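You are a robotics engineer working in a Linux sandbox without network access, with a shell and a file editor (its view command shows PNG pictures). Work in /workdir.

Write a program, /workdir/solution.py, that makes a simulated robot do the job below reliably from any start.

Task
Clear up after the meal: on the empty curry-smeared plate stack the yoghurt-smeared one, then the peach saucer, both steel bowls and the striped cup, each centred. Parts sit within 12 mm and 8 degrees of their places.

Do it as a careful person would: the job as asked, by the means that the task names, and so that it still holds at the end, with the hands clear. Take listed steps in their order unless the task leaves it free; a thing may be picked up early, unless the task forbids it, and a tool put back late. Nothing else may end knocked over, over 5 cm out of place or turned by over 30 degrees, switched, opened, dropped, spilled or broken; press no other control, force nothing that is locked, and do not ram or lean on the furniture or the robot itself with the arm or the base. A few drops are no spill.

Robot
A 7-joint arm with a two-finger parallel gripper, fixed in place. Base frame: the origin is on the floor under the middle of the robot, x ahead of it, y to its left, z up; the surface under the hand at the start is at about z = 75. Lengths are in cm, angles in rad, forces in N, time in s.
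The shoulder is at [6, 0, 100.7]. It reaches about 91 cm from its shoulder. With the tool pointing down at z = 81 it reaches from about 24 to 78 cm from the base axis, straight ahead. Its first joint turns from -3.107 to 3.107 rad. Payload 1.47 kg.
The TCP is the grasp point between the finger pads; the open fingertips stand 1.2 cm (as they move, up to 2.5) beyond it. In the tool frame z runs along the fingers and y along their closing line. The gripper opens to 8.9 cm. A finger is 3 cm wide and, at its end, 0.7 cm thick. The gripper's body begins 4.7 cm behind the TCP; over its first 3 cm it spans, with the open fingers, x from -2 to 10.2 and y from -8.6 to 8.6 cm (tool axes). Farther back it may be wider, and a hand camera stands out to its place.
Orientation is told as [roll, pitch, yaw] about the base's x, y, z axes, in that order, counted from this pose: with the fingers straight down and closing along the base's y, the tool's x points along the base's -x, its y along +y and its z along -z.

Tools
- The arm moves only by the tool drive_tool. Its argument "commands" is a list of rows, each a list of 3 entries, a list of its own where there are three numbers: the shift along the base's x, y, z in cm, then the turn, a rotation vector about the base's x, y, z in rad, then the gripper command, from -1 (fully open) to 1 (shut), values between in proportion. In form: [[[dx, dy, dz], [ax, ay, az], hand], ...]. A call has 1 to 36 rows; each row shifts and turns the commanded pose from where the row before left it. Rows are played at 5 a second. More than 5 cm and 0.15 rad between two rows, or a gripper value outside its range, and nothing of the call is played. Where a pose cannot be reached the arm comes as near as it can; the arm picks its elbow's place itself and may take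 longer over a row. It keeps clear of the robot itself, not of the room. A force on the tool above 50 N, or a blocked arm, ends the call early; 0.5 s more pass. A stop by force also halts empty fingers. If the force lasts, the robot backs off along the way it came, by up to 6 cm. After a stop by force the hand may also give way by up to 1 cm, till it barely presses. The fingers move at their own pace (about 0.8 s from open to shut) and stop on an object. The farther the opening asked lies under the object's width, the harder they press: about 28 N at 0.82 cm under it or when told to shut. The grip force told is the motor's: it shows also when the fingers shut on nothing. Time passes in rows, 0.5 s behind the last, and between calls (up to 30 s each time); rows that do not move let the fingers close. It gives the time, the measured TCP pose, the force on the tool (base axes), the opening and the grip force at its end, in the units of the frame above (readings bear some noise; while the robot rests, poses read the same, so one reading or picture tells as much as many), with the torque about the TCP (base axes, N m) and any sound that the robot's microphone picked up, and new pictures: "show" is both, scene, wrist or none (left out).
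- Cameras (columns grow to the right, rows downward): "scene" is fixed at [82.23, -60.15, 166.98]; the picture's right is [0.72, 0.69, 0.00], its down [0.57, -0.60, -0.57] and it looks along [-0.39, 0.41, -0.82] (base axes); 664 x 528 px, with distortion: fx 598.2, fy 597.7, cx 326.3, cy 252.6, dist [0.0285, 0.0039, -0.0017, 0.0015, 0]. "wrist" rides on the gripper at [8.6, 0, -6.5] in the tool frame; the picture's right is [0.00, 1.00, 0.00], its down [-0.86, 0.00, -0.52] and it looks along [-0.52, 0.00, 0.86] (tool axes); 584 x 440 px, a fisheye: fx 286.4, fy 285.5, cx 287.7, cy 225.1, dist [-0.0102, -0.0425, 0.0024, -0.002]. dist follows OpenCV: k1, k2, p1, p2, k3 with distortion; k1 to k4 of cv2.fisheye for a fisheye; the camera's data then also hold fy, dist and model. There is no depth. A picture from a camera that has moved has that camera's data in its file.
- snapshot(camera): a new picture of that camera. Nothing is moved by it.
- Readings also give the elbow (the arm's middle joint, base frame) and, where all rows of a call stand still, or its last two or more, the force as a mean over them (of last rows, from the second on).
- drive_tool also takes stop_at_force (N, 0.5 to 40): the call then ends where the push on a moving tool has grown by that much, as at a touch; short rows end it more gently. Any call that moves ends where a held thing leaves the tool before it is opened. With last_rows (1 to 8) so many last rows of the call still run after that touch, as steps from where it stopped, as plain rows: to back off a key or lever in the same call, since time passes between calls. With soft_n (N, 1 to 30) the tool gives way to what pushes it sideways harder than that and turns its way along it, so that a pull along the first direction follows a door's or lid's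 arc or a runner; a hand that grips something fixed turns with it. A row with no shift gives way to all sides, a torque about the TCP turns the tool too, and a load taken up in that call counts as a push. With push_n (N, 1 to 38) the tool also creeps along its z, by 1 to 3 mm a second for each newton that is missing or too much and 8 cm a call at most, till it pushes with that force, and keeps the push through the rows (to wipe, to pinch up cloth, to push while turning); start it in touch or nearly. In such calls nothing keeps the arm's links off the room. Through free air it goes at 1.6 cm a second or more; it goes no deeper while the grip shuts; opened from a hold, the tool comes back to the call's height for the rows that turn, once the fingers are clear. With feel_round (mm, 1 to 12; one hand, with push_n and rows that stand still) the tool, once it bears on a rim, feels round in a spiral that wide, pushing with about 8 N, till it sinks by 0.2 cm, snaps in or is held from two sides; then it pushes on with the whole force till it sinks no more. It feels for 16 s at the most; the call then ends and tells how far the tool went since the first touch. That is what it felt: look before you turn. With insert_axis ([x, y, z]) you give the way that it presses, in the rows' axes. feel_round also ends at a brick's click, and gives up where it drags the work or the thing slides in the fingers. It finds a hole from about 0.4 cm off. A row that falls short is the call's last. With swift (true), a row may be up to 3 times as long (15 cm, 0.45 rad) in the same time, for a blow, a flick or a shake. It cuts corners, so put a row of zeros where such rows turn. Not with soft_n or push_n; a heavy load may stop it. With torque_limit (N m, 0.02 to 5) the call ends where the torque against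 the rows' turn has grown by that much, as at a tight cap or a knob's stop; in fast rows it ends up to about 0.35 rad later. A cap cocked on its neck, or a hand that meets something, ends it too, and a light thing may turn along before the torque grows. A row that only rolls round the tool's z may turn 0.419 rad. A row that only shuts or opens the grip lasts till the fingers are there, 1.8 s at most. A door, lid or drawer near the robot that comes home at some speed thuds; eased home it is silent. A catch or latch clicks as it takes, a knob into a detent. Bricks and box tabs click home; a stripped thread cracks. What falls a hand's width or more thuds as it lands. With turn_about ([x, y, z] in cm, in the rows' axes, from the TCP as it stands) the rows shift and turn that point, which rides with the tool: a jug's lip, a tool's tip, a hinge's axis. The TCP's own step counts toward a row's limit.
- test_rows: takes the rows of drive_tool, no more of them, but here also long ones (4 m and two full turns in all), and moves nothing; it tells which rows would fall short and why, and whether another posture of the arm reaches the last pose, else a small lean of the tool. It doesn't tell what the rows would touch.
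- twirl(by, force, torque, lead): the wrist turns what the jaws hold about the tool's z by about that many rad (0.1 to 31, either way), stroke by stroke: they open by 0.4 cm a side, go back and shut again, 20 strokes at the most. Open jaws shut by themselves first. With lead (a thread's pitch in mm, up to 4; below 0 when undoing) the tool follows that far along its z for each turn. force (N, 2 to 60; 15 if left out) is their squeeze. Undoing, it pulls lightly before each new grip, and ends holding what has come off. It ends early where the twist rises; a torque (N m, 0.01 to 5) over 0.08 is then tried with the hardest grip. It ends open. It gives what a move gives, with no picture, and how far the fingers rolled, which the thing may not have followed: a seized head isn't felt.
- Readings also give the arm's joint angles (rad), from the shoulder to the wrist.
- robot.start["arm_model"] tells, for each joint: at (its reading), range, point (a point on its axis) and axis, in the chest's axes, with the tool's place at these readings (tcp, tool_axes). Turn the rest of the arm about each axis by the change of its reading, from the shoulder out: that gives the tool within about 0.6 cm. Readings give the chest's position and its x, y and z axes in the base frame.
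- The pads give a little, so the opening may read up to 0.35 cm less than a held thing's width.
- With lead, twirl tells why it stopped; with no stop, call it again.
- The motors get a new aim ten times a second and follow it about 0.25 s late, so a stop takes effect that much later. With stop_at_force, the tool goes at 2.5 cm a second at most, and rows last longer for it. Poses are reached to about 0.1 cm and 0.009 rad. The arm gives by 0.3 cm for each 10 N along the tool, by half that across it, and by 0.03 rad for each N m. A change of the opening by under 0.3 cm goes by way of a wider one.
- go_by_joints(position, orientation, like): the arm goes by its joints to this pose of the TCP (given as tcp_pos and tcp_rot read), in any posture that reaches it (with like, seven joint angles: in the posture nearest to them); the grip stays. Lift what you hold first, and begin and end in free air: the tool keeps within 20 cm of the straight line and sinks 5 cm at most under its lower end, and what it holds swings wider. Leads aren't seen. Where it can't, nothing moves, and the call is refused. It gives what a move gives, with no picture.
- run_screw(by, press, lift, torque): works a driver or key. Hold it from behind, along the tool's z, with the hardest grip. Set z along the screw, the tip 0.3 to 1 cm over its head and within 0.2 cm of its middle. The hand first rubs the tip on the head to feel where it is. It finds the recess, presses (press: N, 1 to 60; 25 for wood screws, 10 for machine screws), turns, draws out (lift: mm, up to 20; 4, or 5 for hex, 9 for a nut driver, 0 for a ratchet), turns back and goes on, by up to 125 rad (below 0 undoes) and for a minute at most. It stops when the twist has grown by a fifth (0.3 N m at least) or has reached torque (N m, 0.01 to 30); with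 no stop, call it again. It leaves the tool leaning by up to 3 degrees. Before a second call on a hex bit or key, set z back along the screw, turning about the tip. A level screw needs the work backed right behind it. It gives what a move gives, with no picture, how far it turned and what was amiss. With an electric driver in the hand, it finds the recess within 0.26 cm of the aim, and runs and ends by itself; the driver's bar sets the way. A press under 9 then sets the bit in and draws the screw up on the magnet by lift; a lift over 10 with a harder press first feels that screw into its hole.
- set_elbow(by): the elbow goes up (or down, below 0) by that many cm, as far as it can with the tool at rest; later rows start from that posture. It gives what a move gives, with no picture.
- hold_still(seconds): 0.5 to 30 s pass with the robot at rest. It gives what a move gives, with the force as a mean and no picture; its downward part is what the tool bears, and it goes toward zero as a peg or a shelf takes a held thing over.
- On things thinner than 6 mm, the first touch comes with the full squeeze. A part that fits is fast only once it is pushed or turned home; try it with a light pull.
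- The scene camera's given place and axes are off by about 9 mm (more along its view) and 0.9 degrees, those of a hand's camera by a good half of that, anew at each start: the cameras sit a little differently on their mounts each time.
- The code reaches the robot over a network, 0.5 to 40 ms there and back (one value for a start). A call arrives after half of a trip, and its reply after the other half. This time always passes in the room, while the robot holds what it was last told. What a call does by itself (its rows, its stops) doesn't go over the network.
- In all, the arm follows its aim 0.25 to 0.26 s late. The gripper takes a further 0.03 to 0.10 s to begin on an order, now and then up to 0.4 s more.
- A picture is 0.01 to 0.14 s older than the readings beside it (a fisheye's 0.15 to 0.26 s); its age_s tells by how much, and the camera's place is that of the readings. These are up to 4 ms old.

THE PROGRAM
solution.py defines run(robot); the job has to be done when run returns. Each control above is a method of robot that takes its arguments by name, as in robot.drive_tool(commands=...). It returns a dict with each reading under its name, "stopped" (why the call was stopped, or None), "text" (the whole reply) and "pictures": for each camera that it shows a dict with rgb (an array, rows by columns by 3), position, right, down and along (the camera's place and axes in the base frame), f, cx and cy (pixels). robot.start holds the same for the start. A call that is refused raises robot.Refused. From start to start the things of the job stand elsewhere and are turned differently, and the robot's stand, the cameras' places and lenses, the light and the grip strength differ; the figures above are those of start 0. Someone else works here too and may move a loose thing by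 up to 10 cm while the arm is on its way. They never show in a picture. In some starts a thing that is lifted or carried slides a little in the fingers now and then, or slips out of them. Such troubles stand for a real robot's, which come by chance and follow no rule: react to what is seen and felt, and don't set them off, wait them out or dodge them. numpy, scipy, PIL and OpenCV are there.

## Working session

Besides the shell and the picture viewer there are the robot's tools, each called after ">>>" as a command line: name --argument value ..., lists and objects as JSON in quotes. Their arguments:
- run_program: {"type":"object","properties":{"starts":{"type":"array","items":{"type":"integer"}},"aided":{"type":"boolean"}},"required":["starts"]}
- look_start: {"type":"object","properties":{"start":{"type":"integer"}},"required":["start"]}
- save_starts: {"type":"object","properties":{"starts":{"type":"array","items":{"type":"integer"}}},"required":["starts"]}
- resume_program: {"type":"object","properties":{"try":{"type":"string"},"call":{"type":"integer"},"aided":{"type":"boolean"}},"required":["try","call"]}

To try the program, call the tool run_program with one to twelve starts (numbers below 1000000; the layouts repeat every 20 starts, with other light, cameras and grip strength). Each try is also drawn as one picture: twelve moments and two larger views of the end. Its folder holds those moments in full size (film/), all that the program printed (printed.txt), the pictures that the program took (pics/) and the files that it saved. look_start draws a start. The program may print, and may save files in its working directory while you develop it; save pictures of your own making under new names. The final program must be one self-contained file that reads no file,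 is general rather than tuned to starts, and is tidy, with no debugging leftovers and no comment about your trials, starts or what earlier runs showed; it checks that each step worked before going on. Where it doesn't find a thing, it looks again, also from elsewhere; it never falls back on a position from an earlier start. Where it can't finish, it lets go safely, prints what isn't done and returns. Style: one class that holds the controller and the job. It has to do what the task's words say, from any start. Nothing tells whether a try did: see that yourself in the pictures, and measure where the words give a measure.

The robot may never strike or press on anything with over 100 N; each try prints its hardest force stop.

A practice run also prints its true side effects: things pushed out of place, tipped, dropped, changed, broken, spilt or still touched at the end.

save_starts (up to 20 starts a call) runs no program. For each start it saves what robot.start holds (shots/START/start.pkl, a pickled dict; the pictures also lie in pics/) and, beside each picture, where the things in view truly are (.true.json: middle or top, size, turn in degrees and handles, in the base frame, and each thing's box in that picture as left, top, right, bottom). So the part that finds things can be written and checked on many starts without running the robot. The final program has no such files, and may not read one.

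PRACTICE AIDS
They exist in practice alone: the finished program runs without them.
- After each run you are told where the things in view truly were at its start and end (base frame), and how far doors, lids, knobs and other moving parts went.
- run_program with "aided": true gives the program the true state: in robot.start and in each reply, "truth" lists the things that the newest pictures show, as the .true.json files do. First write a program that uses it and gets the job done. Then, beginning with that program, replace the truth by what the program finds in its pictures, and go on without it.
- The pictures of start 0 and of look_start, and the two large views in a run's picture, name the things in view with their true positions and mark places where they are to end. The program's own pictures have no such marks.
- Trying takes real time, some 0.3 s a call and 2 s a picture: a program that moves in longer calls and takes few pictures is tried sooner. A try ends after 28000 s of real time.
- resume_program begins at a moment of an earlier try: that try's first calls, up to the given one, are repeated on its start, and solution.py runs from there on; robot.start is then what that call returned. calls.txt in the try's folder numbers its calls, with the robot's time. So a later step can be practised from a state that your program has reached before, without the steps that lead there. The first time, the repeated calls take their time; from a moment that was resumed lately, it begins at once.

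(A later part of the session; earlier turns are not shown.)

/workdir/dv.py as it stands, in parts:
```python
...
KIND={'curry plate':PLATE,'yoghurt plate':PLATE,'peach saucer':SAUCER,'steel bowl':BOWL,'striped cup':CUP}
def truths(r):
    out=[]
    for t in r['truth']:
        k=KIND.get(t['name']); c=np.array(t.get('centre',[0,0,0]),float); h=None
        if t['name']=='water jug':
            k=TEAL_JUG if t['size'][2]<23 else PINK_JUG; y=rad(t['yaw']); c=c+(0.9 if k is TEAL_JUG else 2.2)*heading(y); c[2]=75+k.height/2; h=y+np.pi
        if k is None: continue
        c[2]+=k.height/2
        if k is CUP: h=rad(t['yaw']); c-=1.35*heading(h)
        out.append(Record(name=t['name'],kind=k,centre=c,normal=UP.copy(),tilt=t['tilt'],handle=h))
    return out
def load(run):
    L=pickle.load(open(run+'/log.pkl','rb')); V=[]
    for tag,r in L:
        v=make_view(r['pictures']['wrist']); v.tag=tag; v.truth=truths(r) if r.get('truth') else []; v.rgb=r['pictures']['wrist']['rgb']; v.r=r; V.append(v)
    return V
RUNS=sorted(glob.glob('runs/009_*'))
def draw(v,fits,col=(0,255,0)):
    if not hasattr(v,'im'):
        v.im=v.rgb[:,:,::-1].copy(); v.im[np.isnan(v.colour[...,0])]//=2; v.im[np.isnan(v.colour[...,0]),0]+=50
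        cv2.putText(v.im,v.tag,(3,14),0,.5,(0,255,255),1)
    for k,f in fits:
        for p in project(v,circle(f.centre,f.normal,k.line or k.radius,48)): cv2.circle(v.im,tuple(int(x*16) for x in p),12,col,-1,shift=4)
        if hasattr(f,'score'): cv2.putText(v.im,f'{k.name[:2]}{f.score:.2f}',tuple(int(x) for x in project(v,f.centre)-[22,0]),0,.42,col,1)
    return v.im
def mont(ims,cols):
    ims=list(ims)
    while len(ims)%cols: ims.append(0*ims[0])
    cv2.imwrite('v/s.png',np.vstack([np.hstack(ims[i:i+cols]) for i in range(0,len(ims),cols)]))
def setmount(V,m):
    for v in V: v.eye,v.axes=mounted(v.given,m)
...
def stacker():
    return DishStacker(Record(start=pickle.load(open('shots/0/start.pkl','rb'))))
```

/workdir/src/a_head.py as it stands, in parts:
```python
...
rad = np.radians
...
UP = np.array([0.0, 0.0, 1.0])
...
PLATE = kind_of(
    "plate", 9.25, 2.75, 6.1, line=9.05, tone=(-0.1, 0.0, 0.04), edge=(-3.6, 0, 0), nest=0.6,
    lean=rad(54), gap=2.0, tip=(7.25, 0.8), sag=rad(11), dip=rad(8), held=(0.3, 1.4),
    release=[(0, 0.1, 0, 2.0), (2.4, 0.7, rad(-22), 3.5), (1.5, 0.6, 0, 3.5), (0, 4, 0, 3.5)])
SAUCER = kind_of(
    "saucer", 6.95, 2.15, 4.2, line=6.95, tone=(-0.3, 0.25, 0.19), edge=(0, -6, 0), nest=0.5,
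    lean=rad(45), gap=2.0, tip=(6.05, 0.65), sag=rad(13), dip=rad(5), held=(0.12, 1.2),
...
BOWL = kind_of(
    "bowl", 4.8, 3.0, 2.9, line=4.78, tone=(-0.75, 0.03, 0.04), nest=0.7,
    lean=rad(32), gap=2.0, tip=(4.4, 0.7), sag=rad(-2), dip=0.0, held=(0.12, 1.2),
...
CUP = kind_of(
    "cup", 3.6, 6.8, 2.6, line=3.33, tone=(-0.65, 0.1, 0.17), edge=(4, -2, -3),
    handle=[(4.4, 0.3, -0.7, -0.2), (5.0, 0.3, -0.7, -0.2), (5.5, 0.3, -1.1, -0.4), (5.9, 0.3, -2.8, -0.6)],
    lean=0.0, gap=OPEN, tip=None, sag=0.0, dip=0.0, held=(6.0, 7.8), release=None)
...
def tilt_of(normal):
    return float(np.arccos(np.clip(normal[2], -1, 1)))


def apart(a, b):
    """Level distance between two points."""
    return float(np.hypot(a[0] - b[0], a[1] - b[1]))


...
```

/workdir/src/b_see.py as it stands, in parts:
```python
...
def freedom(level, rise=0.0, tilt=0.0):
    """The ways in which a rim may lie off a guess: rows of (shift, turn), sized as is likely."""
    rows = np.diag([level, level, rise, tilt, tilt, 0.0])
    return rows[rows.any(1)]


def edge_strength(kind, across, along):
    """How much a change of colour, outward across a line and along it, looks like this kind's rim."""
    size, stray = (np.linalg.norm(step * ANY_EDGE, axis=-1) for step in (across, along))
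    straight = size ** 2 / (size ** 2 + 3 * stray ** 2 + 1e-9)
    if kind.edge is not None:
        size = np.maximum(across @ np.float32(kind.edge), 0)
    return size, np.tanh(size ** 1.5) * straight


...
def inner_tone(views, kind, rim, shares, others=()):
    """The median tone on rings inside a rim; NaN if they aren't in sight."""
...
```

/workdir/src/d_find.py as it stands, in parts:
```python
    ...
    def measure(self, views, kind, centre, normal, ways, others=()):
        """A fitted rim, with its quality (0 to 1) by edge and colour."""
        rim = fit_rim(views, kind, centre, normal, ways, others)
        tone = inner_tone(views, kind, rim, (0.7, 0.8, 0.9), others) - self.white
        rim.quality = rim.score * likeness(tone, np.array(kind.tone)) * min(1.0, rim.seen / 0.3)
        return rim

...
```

```bash
cd /workdir && sed -i 's/"plate", 9.25, 2.75, 6.1, line/"plate", 9.25, 2.52, 6.1, line/; s/"saucer", 6.95, 2.15, 4.2, line=6.95/"saucer", 6.95, 1.95, 4.2, line=6.98/; s/"bowl", 4.8, 3.0, 2.9, line=4.78/"bowl", 4.8, 2.84, 2.9, line=4.76/; s/"cup", 3.6, 6.8, 2.6, line=3.33/"cup", 3.6, 6.9, 2.6, line=3.3/' src/a_head.py && python - <<'E'
s=open('dv.py').read()
s=s.replace("        c[2]+=k.height/2\n","        c[2]+=HALF.get(k.name,k.height/2)\n").replace("def truths","HALF={'plate':1.135,'saucer':.855,'bowl':1.34,'cup':3.51}\ndef truths")
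open('dv.py','w').write(s)
s=open('src/b_see.py').read()
s=s.replace("def edge_strength",'''def play_in_hand(place, axes, centre):
    """The ways in which a held rim may have slid or swung between the fingers."""
    swings = axes.T * rad([5, 6, 2])[:, None]
    slides = axes.T * np.array([0.3, 0.15, 0.35])[:, None]
    return np.block([[np.cross(swings, centre - place - 1.5 * axes[:, 2]), swings], [slides, 0 * slides]])


def edge_strength''')
open('src/b_see.py','w').write(s)
E
python t10.py
cat > t12.py <<'E'
from dv import *
D=pickle.load(open('cal.pkl','rb')); ims=[]
for run in RUNS:
    V=load(run); d=stacker(); d.mount,d.white=D[run]; setmount(V,d.mount); last=None; out={}
    for v in V:
        w=v.tag.split()[0]
        if w not in('hand','down'): continue
        n=v.tag[5:]; k=KIND[n.rstrip(' 12')]; p,R=v.r['pose']
        if n!=last: ih=v.r['belief'][n][2]; last=n
        c,nn=p+R@ih[0]-.2*UP*(k is not CUP),R@ih[1]
        f=d.measure([v],k,c,nn,play_in_hand(p,R,c)); u=min([u for u in v.truth if u.kind is k],key=lambda u:np.linalg.norm(u.centre-c))
        e=f.centre-u.centre-(f.normal-UP)*HALF[k.name]
        s=f'{apart(e,0*e):.2f},{e[2]:+.1f},t{np.degrees(tilt_of(f.normal)):.0f}/{u.tilt},q{f.quality:.2f}'
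        fits=[(k,f)]
        cu=[u for u in v.truth if u.name==('curry plate' if k is PLATE else 'yoghurt plate')]
        if cu and apart(cu[0].centre,f.centre)<3:
            f.kind=k; g=d.measure([v],PLATE,cu[0].centre+[.3,-.3,0],UP,freedom(.5,.1),[f]+[o for o in v.truth if o.kind.height>20]); fits.append((PLATE,g))
            s+=f'|{apart(g.centre,cu[0].centre):.2f},q{g.quality:.2f},r{apart(g.centre-cu[0].centre,e):.2f}'
        out.setdefault(n,[]).append(s)
        if apart(e,0*e)>.45 or f.quality<.4: ims.append(draw(v,fits))
    print(run)
    for n in out: print('  ',n[:7],'  '.join(out[n]))
print(len(ims)); mont(ims[:12],4)
E
python t12.py
```

```text
_start0 pla e0.35 z+0.01 q0.93 m0.21; sau e0.11 z-0.06 q0.92 m0.11; bow e0.11 z+0.01 q0.93 m0.11; bow e0.12 z-0.01 q0.84 m0.11; cup e0.02 z-0.00 q0.97 m0.14
start12 pla e0.26 z-0.01 q0.92 m0.10; sau e0.11 z-0.08 q0.89 m0.07; bow e0.18 z+0.02 q0.95 m0.04; bow e0.03 z-0.01 q0.83 m0.04; cup e0.08 z+0.03 q0.97 m0.04
start16 pla e0.04 z-0.01 q0.94 m0.03; sau e0.07 z-0.00 q0.87 m0.04; bow e0.05 z+0.01 q0.94 m0.05; bow e0.20 z-0.01 q0.89 m0.06; cup e0.23 z+0.06 q0.98 m0.03
_start3 pla e0.13 z-0.02 q0.92 m0.17; sau e0.09 z+0.06 q0.88 m0.17; bow e0.09 z+0.13 q0.88 m0.15; bow e0.09 z-0.01 q0.74 m0.14; cup e0.09 z+0.18 q0.97 m0.12
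_start5 pla e0.14 z-0.12 q0.91 m0.14; sau e0.13 z-0.15 q0.87 m0.07; bow e0.14 z+0.01 q0.88 m0.09; bow e0.17 z-0.01 q0.84 m0.09
_start9 pla e0.37 z+0.14 q0.92 m0.18; sau e0.14 z+0.01 q0.90 m0.16; bow e0.16 z+0.14 q0.89 m0.17; bow e0.07 z+0.01 q0.74 m0.20; cup e0.22 z+0.13 q0.90 m0.17
runs/009_start0
   yoghurt 0.38,+0.0,t2/3,q0.92  0.29,-0.0,t4/3,q0.74|0.42,q0.26,r0.43  0.45,+0.1,t6/5,q0.92|0.28,q0.38,r0.24  0.28,+1.4,t5/0,q0.77|0.34,q0.29,r0.21
   peach s 0.75,+0.2,t3/3,q0.80  0.47,+0.0,t4/3,q0.91|0.04,q0.23,r0.44  0.74,+0.2,t2/2,q0.86|0.04,q0.38,r0.70  0.66,+0.0,t1/2,q0.78|0.12,q0.56,r0.54
   steel b 0.19,+0.0,t4/5,q0.83  0.26,+0.1,t4/5,q0.83|0.46,q0.62,r0.20  0.22,+0.1,t4/5,q0.88|0.33,q0.80,r0.17
   steel b 0.16,+0.1,t4/5,q0.81  0.16,+0.0,t4/4,q0.82|0.10,q0.13,r0.25  0.11,+0.1,t3/4,q0.85|0.13,q0.00,r0.08
   striped 0.02,-0.0,t0/0,q0.80  0.15,+0.1,t1/0,q0.55|0.16,q0.00,r0.29  0.14,+0.1,t1/0,q0.60|0.13,q0.00,r0.26
runs/009_start12
   yoghurt 0.22,+0.1,t2/2,q0.97  0.39,-0.1,t4/2,q0.82|0.29,q0.04,r0.55  0.29,+0.1,t6/6,q0.88|0.17,q0.27,r0.16  0.21,-0.0,t5/6,q0.86|0.15,q0.13,r0.35
   peach s 0.76,+0.1,t3/1,q0.75  0.80,+0.2,t3/1,q0.87|0.09,q0.25,r0.76  0.72,+0.1,t2/3,q0.88|0.10,q0.33,r0.65  0.66,+0.0,t1/3,q0.72|0.07,q0.72,r0.66
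   steel b 0.11,+0.1,t4/4,q0.80  0.23,+0.1,t4/4,q0.89|0.21,q0.00,r0.03  0.16,+0.2,t3/5,q0.88|0.11,q0.63,r0.12
   steel b 0.01,+0.1,t4/4,q0.84  0.08,+0.1,t5/4,q0.85|0.10,q0.35,r0.03  0.02,+0.1,t4/4,q0.86|0.02,q0.37,r0.04
   striped 0.05,-0.1,t1/0,q0.66  0.23,+0.2,t1/0,q0.60|0.27,q0.29,r0.35  0.23,+0.2,t1/0,q0.68|0.10,q0.30,r0.32
runs/009_start16
   yoghurt 0.36,+0.1,t0/1,q0.90  0.36,+0.2,t0/1,q0.85|0.11,q0.48,r0.47  0.32,+0.1,t7/7,q0.84|0.06,q0.48,r0.36  0.30,+0.1,t7/7,q0.84|0.19,q0.63,r0.49
   peach s 0.55,-0.0,t5/2,q0.56  0.50,-0.0,t5/2,q0.64|0.11,q0.83,r0.61  0.44,-0.0,t1/3,q0.57|0.11,q0.66,r0.51  0.54,+0.1,t3/3,q0.61|0.06,q0.57,r0.52
   steel b 0.09,+0.2,t4/5,q0.80  0.14,+0.1,t5/5,q0.74|0.12,q0.63,r0.02  0.14,+0.1,t5/5,q0.76|0.13,q0.77,r0.14
   steel b 0.17,+0.1,t4/4,q0.89  0.20,+0.1,t4/4,q0.93|0.13,q0.55,r0.19  0.12,+0.1,t6/5,q0.78|0.19,q0.55,r0.20
   striped 0.08,+0.1,t1/0,q0.75  0.11,+0.1,t1/0,q0.46|0.11,q0.28,r0.21  0.13,+0.3,t1/0,q0.64|0.29,q0.00,r0.39
runs/009_start3
   yoghurt 0.09,+0.1,t1/2,q0.95  0.39,-0.2,t1/3,q0.57|0.07,q0.20,r0.46  0.42,-0.0,t9/10,q0.63|0.08,q0.17,r0.42  0.41,+0.2,t10/10,q0.92|0.05,q0.38,r0.46
   peach s 0.58,+0.0,t5/3,q0.51  0.78,+0.1,t4/2,q0.77|0.18,q0.62,r0.85  0.89,+0.2,t2/3,q0.81|0.09,q0.46,r0.94  0.75,+0.2,t1/3,q0.78|0.13,q0.53,r0.83
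   steel b 0.05,+0.2,t5/5,q0.92  0.12,+0.1,t4/4,q0.93|0.12,q0.69,r0.01  0.25,+0.2,t5/5,q0.84|0.14,q0.78,r0.13
   steel b 0.08,+0.1,t5/5,q0.93  0.15,+0.2,t5/5,q0.94|0.04,q0.84,r0.12  0.14,+0.2,t5/5,q0.92|0.10,q0.81,r0.04
   striped 0.06,+0.1,t0/0,q0.72  0.13,-0.2,t5/5,q0.36|0.17,q0.66,r0.27  0.09,-0.0,t5/4,q0.33|0.16,q0.60,r0.25
runs/009_start5
   yoghurt 0.46,+0.1,t1/1,q0.94  0.39,+0.1,t1/1,q0.93|0.16,q0.06,r0.49  0.33,+0.1,t8/7,q0.96|0.14,q0.10,r0.29  0.30,+0.1,t7/7,q0.94|0.18,q0.08,r0.37
   peach s 0.68,+0.1,t4/3,q0.77  0.75,+0.1,t4/2,q0.89|0.33,q0.12,r1.04  0.72,+0.2,t2/3,q0.90|0.41,q0.12,r1.11  0.66,+0.1,t1/3,q0.74|0.21,q0.57,r0.51
   steel b 0.24,+0.0,t5/5,q0.90  0.13,+0.1,t5/5,q0.88|0.13,q0.18,r0.02  0.06,+0.0,t5/5,q0.89|0.12,q0.58,r0.06
   steel b 0.17,-0.1,t4/4,q0.83  0.11,+0.1,t4/4,q0.95|0.21,q0.04,r0.11  0.15,-0.0,t5/4,q0.93|0.21,q0.00,r0.20
runs/009_start9
   yoghurt 0.33,+0.2,t1/2,q0.95  0.31,+0.2,t1/1,q0.94|0.16,q0.54,r0.17  0.12,+0.2,t6/6,q0.90|0.15,q0.27,r0.18  0.12,+0.2,t6/6,q0.89|0.15,q0.20,r0.19
   peach s 0.73,+0.2,t4/3,q0.78  0.83,+0.2,t3/2,q0.79|0.44,q0.10,r0.54  0.77,+0.3,t3/4,q0.79|0.27,q0.22,r0.50  0.73,+0.2,t2/4,q0.72|0.09,q0.66,r0.82
   steel b 0.04,+0.3,t4/5,q0.89  0.05,+0.2,t6/5,q0.84|0.12,q0.42,r0.07  0.07,+0.2,t5/5,q0.84|0.11,q0.61,r0.05
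   striped 0.28,+0.2,t1/0,q0.77  0.29,-0.3,t4/1,q0.40|0.13,q0.24,r0.24  0.15,+0.3,t1/1,q0.43|0.07,q0.37,r0.16
27
```

```bash
cd /workdir && cat > t13.py <<'E'
from dv import *
D=pickle.load(open('cal.pkl','rb')); M=pickle.load(open('mounts.pkl','rb')); ims=[]
for run in (RUNS[1],RUNS[4]):
    V=load(run); d=stacker(); d.mount,d.white=D[run]; setmount(V,M[run]); last=None; cnt=0
    for v in V:
        w=v.tag.split()[0]
        if w not in('hand',): continue
        n=v.tag[5:]; k=KIND[n.rstrip(' 12')]; p,R=v.r['pose']
        if n!=last: ih=v.r['belief'][n][2]; last=n; cnt=0
        cnt+=1
        if cnt!=2 or n[-1]=='1': continue
        c,nn=p+R@ih[0]-.2*UP*(k is not CUP),R@ih[1]
        f=d.measure([v],k,c,nn,play_in_hand(p,R,c)); u=min([u for u in v.truth if u.kind is k],key=lambda u:np.linalg.norm(u.centre-c))
        cu=[u for u in v.truth if u.name==('curry plate' if k is PLATE else 'yoghurt plate')]
        f.kind=k; g=d.measure([v],PLATE,cu[0].centre+[.3,-.3,0],UP,freedom(.5,.1),[f]+[o for o in v.truth if o.kind.height>20])
        print(n,R.T@(f.centre-u.centre),g.score,g.seen,inner_tone([v],PLATE,g,(.7,.8,.9),[f])-d.white)
        draw(v,[(k,Record(centre=u.centre,normal=f.normal))],(255,255,0)); ims.append(draw(v,[(k,f),(PLATE,g)])[:,80:510])
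mont([cv2.resize(i,None,fx=1.25,fy=1.25) for i in ims],4)
E
python t13.py
```

```text
yoghurt plate [-0.15  0.32 -0.43] 0.8819694 0.39166666666666666 [-0.88  0.02  0.07]
peach saucer [ 0.08 -0.27 -0.89] 0.9573046 0.4583333333333333 [-0.72  0.03  0.07]
steel bowl 2 [ 0.01 -0.03 -0.12] 0.72035927 0.6166666666666667 [-0.58  0.04  0.06]
striped cup [ 0.29 -0.03 -0.25] 0.6385097 0.675 [-0.5   0.03  0.06]
yoghurt plate [-0.18 -0.03 -0.37] 0.70766234 0.48333333333333334 [-0.81  0.02  0.07]
peach saucer [-0.03 -0.3  -0.88] 0.6076879 0.4 [-0.75  0.03  0.06]
steel bowl 2 [ 0.16 -0.01 -0.11] 0.7050126 0.5833333333333334 [-0.68  0.07  0.06]
```

View /workdir/v/s.png

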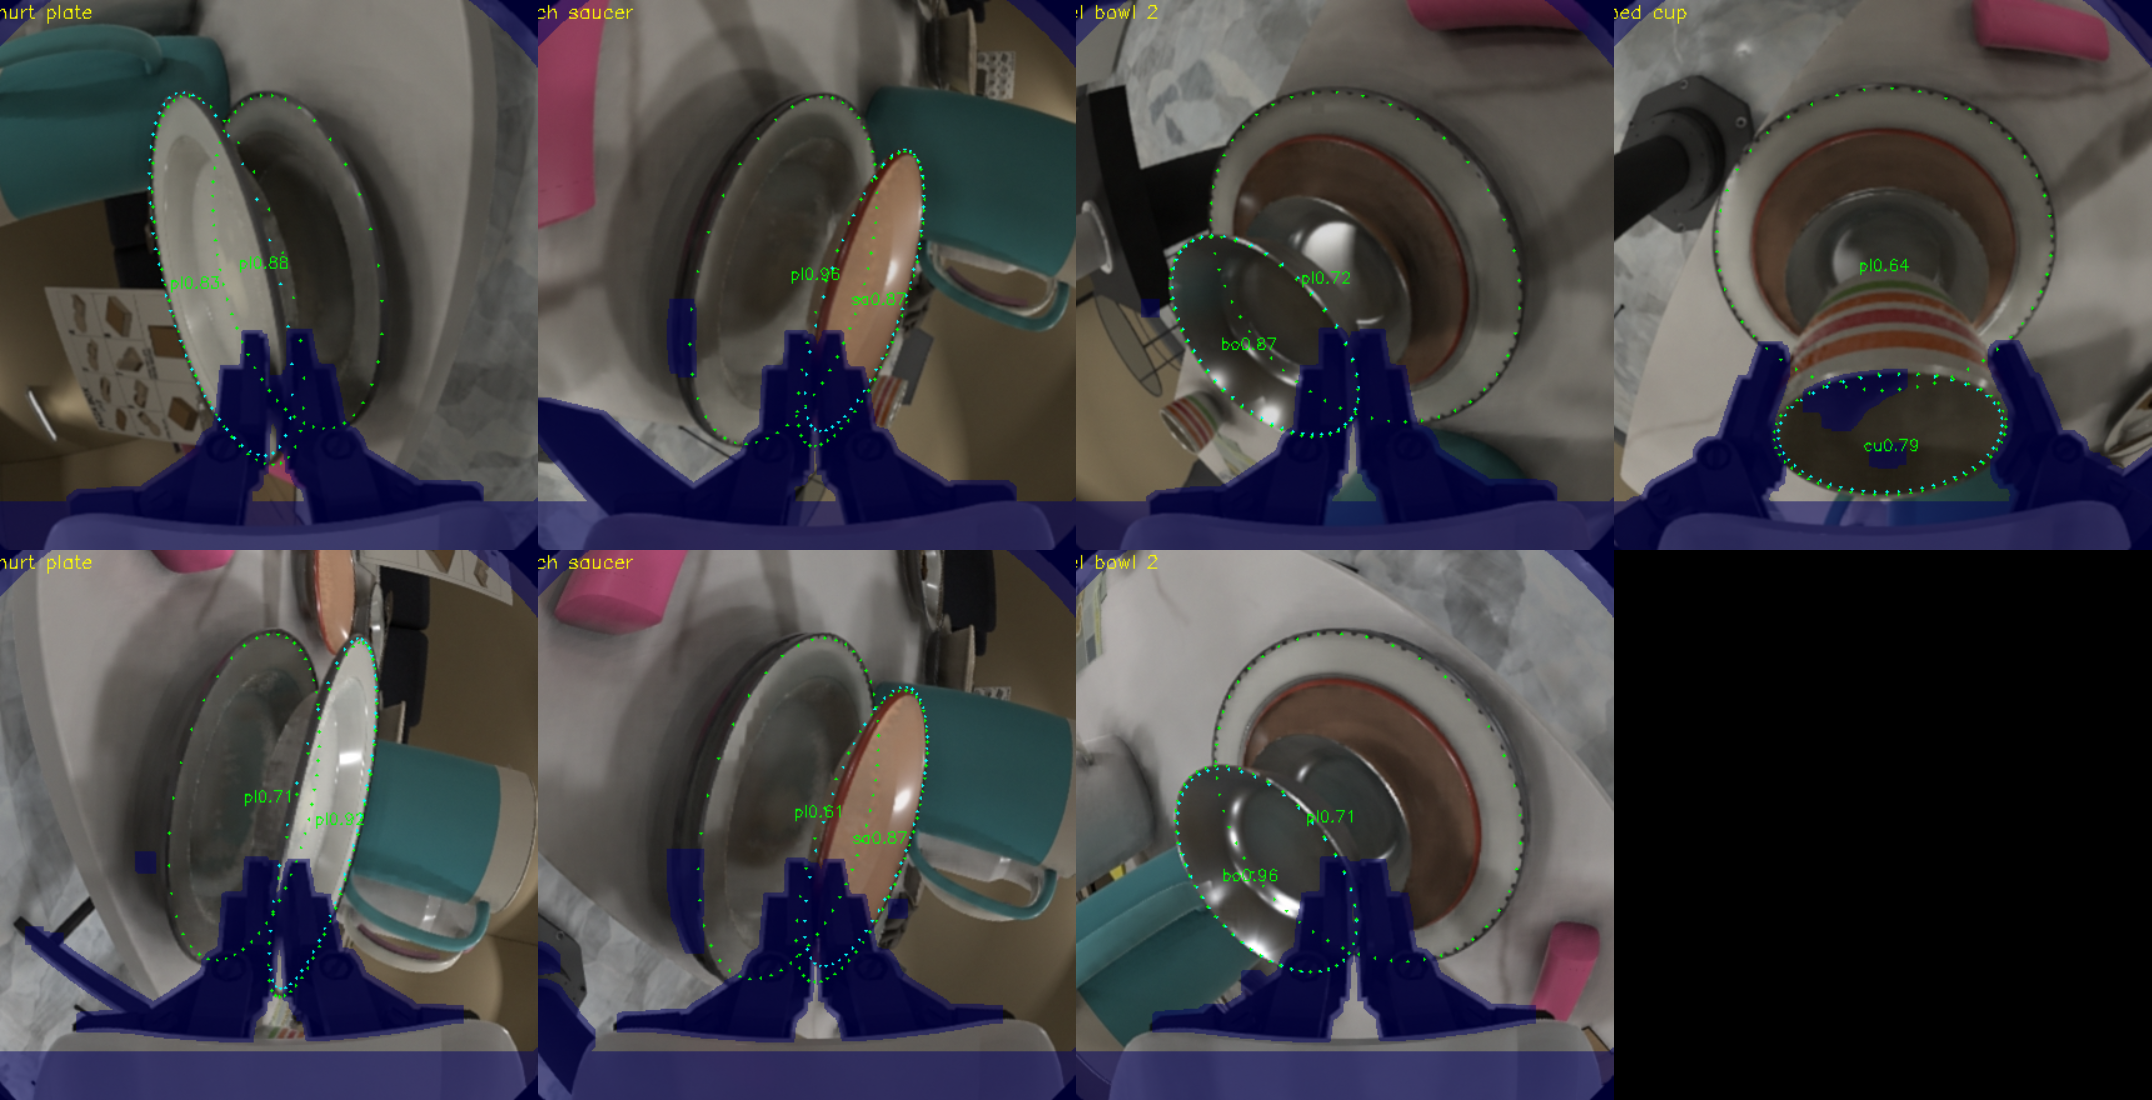

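```bash
cd /workdir && ls && cat build.sh && wc -l src/* && cat src/a_head.py
```

```text
build.sh
cal.pkl
dv.py
e1.py
e2.py
e3.py
e4.py
lib.py
log.txt
mont.py
mont2.py
mounts.pkl
pics
rows.pkl
runs
shots
show.py
solution.py
src
start0
t1.py
t10.py
t11.py
t12.py
t13.py
t2.py
t3.py
t4.py
t5.py
t6.py
t7.py
t8.py
t9.py
v
#!/bin/sh
cat src/a_head.py src/c_arm.py src/e_job.py src/dev_aided.py > solution.py
  163 src/a_head.py
  194 src/b_see.py
  374 src/c_arm.py
  153 src/d_find.py
   96 src/dev_aided.py
  121 src/e_job.py
 1101 total
"""Stack the dishes of a finished meal on the empty curry plate.

Everything is found with the hand camera, by round rims of known size and colour; the same rims
tell how the camera sits on its mount. Plates, saucer and bowls are pinched at the rim with the
hand leaning along the wall, and the cup is gripped across. Each dish is measured in the hand,
set down by touch, and measured again on the stack.
Lengths are in cm and angles in rad, in the base frame. A step that fails raises RuntimeError.
"""
from types import SimpleNamespace as Record

import cv2
import numpy as np
from scipy.ndimage import gaussian_filter1d
from scipy.optimize import least_squares
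from scipy.sparse import coo_matrix
from scipy.sparse.csgraph import dijkstra
from scipy.spatial import ConvexHull
from scipy.spatial.transform import Rotation

rad = np.radians
TABLE = 75.0
UP = np.array([0.0, 0.0, 1.0])
TOOL_DOWN = np.diag([-1.0, 1.0, -1.0])
CAMERA_PLACE = np.array([8.6, 0.0, -6.5])
CAMERA_AXES = np.array([[0, 1, 0], [-0.856, 0, -0.517], [-0.517, 0, 0.856]])  # right, down, along
OPEN = 8.9
MAST = (-7.5, 18.3, 3.5, 0.0, 200.0)  # the pole on the robot's own stand

# From logarithmic colours to tones: brightness, red over green, green over blue.
TONES = np.float32([[1 / 3, 1 / 3, 1 / 3], [1, -1, 0], [0, 1, -1]]).T
ANY_EDGE = np.float32([5.4, 8, 8])


def kind_of(name, radius, height, foot, line=None, tone=None, edge=None, handle=(), parts=(), **grip):
    """What is known of a kind of thing.

    radius and height are the rim's. Its edge shows at the radius line, where the tones change
    outward as edge says (None: in any way); tone is the colour just inside it. handle and parts
    are upright cylinders: (reach toward the handle, radius, bottom, top), from the rim's middle.
    """
    return Record(name=name, radius=radius, height=height, foot=foot, line=line, tone=tone,
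                  edge=edge, handle=handle, parts=parts, **grip)


# A pinch: the hand's lean from upright, the opening, and the outer fingertip's place (radius,
# height). sag is how far the dish then hangs, held the openings that mean a hold, and dip how far
# its free side is lowered to set it down. release lists steps of the outer fingertip (outward, up,
# lean, opening). nest is how much higher the next dish of this kind stands in it.
PLATE = kind_of(
    "plate", 9.25, 2.52, 6.1, line=9.05, tone=(-0.1, 0.0, 0.04), edge=(-3.6, 0, 0), nest=0.6,
    lean=rad(54), gap=2.0, tip=(7.25, 0.8), sag=rad(11), dip=rad(8), held=(0.3, 1.4),
    release=[(0, 0.1, 0, 2.0), (2.4, 0.7, rad(-22), 3.5), (1.5, 0.6, 0, 3.5), (0, 4, 0, 3.5)])
SAUCER = kind_of(
    "saucer", 6.95, 1.95, 4.2, line=6.98, tone=(-0.3, 0.25, 0.19), edge=(0, -6, 0), nest=0.5,
    lean=rad(45), gap=2.0, tip=(6.05, 0.65), sag=rad(13), dip=rad(5), held=(0.12, 1.2),
    release=[(0, 0.1, 0, 1.8), (1.6, 0.9, rad(-20), 3.0), (1.0, 1.0, 0, 3.0), (0, 4, 0, 3.0)])
BOWL = kind_of(
    "bowl", 4.8, 2.84, 2.9, line=4.76, tone=(-0.75, 0.03, 0.04), nest=0.7,
    lean=rad(32), gap=2.0, tip=(4.4, 0.7), sag=rad(-2), dip=0.0, held=(0.12, 1.2),
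    release=[(0, 0.1, 0, 2.0), (1.0, 1.2, rad(-10), 2.6), (0.8, 1.2, 0, 2.6), (0, 4, 0, 2.6)])
CUP = kind_of(
    "cup", 3.6, 6.9, 2.6, line=3.3, tone=(-0.65, 0.1, 0.17), edge=(4, -2, -3),
    handle=[(4.4, 0.3, -0.7, -0.2), (5.0, 0.3, -0.7, -0.2), (5.5, 0.3, -1.1, -0.4), (5.9, 0.3, -2.8, -0.6)],
    lean=0.0, gap=OPEN, tip=None, sag=0.0, dip=0.0, held=(6.0, 7.8), release=None)
FULL_PLATE = kind_of("plate with food", 9.25, 2.75, 6.1, parts=[(0, 5, 0, 2.5)])
BREAD_BOWL = kind_of("bread bowl", 9.9, 4.4, 6.0, line=9.75, tone=(-0.3, 0.08, 0.12))
TEAL_JUG = kind_of(
    "teal jug", 7.6, 22.1, 7.0, line=7.5, tone=(-0.1, 0.04, 0.09),
    handle=[(9.6, 1.0, -2.8, -1.4), (11.4, 1.0, -4.5, -2), (11.8, 1.0, -9, -4.5), (11.5, 1.0, -13, -9),
            (10.4, 1.0, -16, -13), (8.8, 1.0, -17.2, -15.5)],
    parts=[(0, 2.5, 0, 1.7), (-8.5, 2.5, -4, 0)])
PINK_JUG = kind_of(
    "pink jug", 8.4, 24.4, 8.3, line=8.2, tone=(-0.1, 0.33, -0.09), edge=(0, -7, 3),
    handle=[(10.2, 1.4, -2.8, -1), (12, 1.4, -5, -2), (13.2, 1.4, -10, -5), (13, 1.4, -15, -10),
            (11.8, 1.4, -18.5, -15), (9.8, 1.4, -20, -18)],
    parts=[(0, 6.5, 0, 2), (-8.2, 2, -4, 0)])
PINK_PATCH = kind_of("part of the toothpick holder", 1.8, 2.9, 1.8)

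WANTED = [(PLATE, 2), (SAUCER, 1), (BOWL, 2), (CUP, 1), (TEAL_JUG, 1), (PINK_JUG, 1)]


# ---------------------------------------------------------------- geometry

def heading(angle):
    angle = np.asarray(angle, float)
    return np.stack([np.cos(angle), np.sin(angle), np.zeros_like(angle)], -1)


def turn(vector):
    return Rotation.from_rotvec(vector).as_matrix()


def spin(angle):
    """Rotation about the vertical, for one angle or many."""
    return turn(np.asarray(angle, float)[..., None] * UP)


def unit(vector):
    return vector / np.linalg.norm(vector, axis=-1, keepdims=True)


def upright_to(normal):
    """The least rotation that takes the vertical to normal."""
    axis = np.cross(UP, normal)
    size = np.linalg.norm(axis, axis=-1, keepdims=True)
    return turn(axis * np.arctan2(size, normal[..., 2:]) / (size + 1e-12))


def tilt_of(normal):
    return float(np.arccos(np.clip(normal[2], -1, 1)))


def apart(a, b):
    """Level distance between two points."""
    return float(np.hypot(a[0] - b[0], a[1] - b[1]))


def fingertip_reach(gap):
    """How far the fingertips stand beyond the TCP; they swing on 5.5 cm links."""
    return np.sqrt(5.5 ** 2 - (gap / 2 - 0.9) ** 2) - 3.0


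def hand_spheres(gap):
    """The hand as spheres (x, y, z, radius) in the tool frame."""
    half = [(0, gap / 2 + 0.2, 0.6, 1.4), (0, gap / 2 + 0.9, -2.0, 1.6),
            (0, 3.9 + 0.37 * gap, -4.8, 1.4), (0, 3.6 + 0.37 * gap, -7.5, 1.6), (0, 1.8, -7.5, 2.9)]
    middle = [(0, 0, -11.5, 4.7), (-4.5, 0, -10, 2.8), (0, 0, -16, 4.6), (0, 0, -21, 5.0),
              (0, 0, -26, 5.2), (8.8, 0, -7.5, 2.6), (6, 0, -11.5, 2.2)]
    return np.array(half + [(x, -y, z, r) for x, y, z, r in half] + middle, float)


def gaps_to(posts, points, radius, half_height=0.0):
    """Distances from spheres, or from discs of some thickness, to upright cylinders.

    posts has rows (x, y, radius, bottom, top); the result has one last axis more than points.
    """
    side = np.hypot(points[..., 0, None] - posts[:, 0], points[..., 1, None] - posts[:, 1])
    side = side - posts[:, 2]
    over = np.maximum(points[..., 2, None] - posts[:, 4], posts[:, 3] - points[..., 2, None])
    if half_height:
        side, over, radius = side - radius, over - half_height, 0.0
    outside = np.hypot(np.maximum(side, 0), np.maximum(over, 0))
    return outside + np.minimum(np.maximum(side, over), 0) - np.asarray(radius)[..., None]


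def grip_in_dish(kind, side):
    """Pose of the tool that takes a dish from its +x side, counted from the rim's middle."""
    out = np.array([np.cos(kind.lean), 0, -np.sin(kind.lean)])
    along = np.array([-np.sin(kind.lean), 0, -np.cos(kind.lean)])
    axes = np.column_stack([np.cross(side * out, along), side * out, along])
    if kind.tip is None:
        return np.array([0, 0, -1.2]), axes
    tip = np.array([kind.tip[0], 0, kind.tip[1] - kind.height])
    return tip - out * kind.gap / 2 - along * fingertip_reach(kind.gap), axes


def camera_pose(eye, target, roll):
    """Tool poses that put the hand camera at eye, aimed at target, on the side roll of the hand."""
    along = unit(target - eye)
    right = unit(np.cross(along, heading(roll)))
    axes = np.stack([right, np.cross(along, right), along], -1) @ CAMERA_AXES
    axes = Rotation.from_matrix(axes).as_matrix()
    return eye - axes @ CAMERA_PLACE, axes
```

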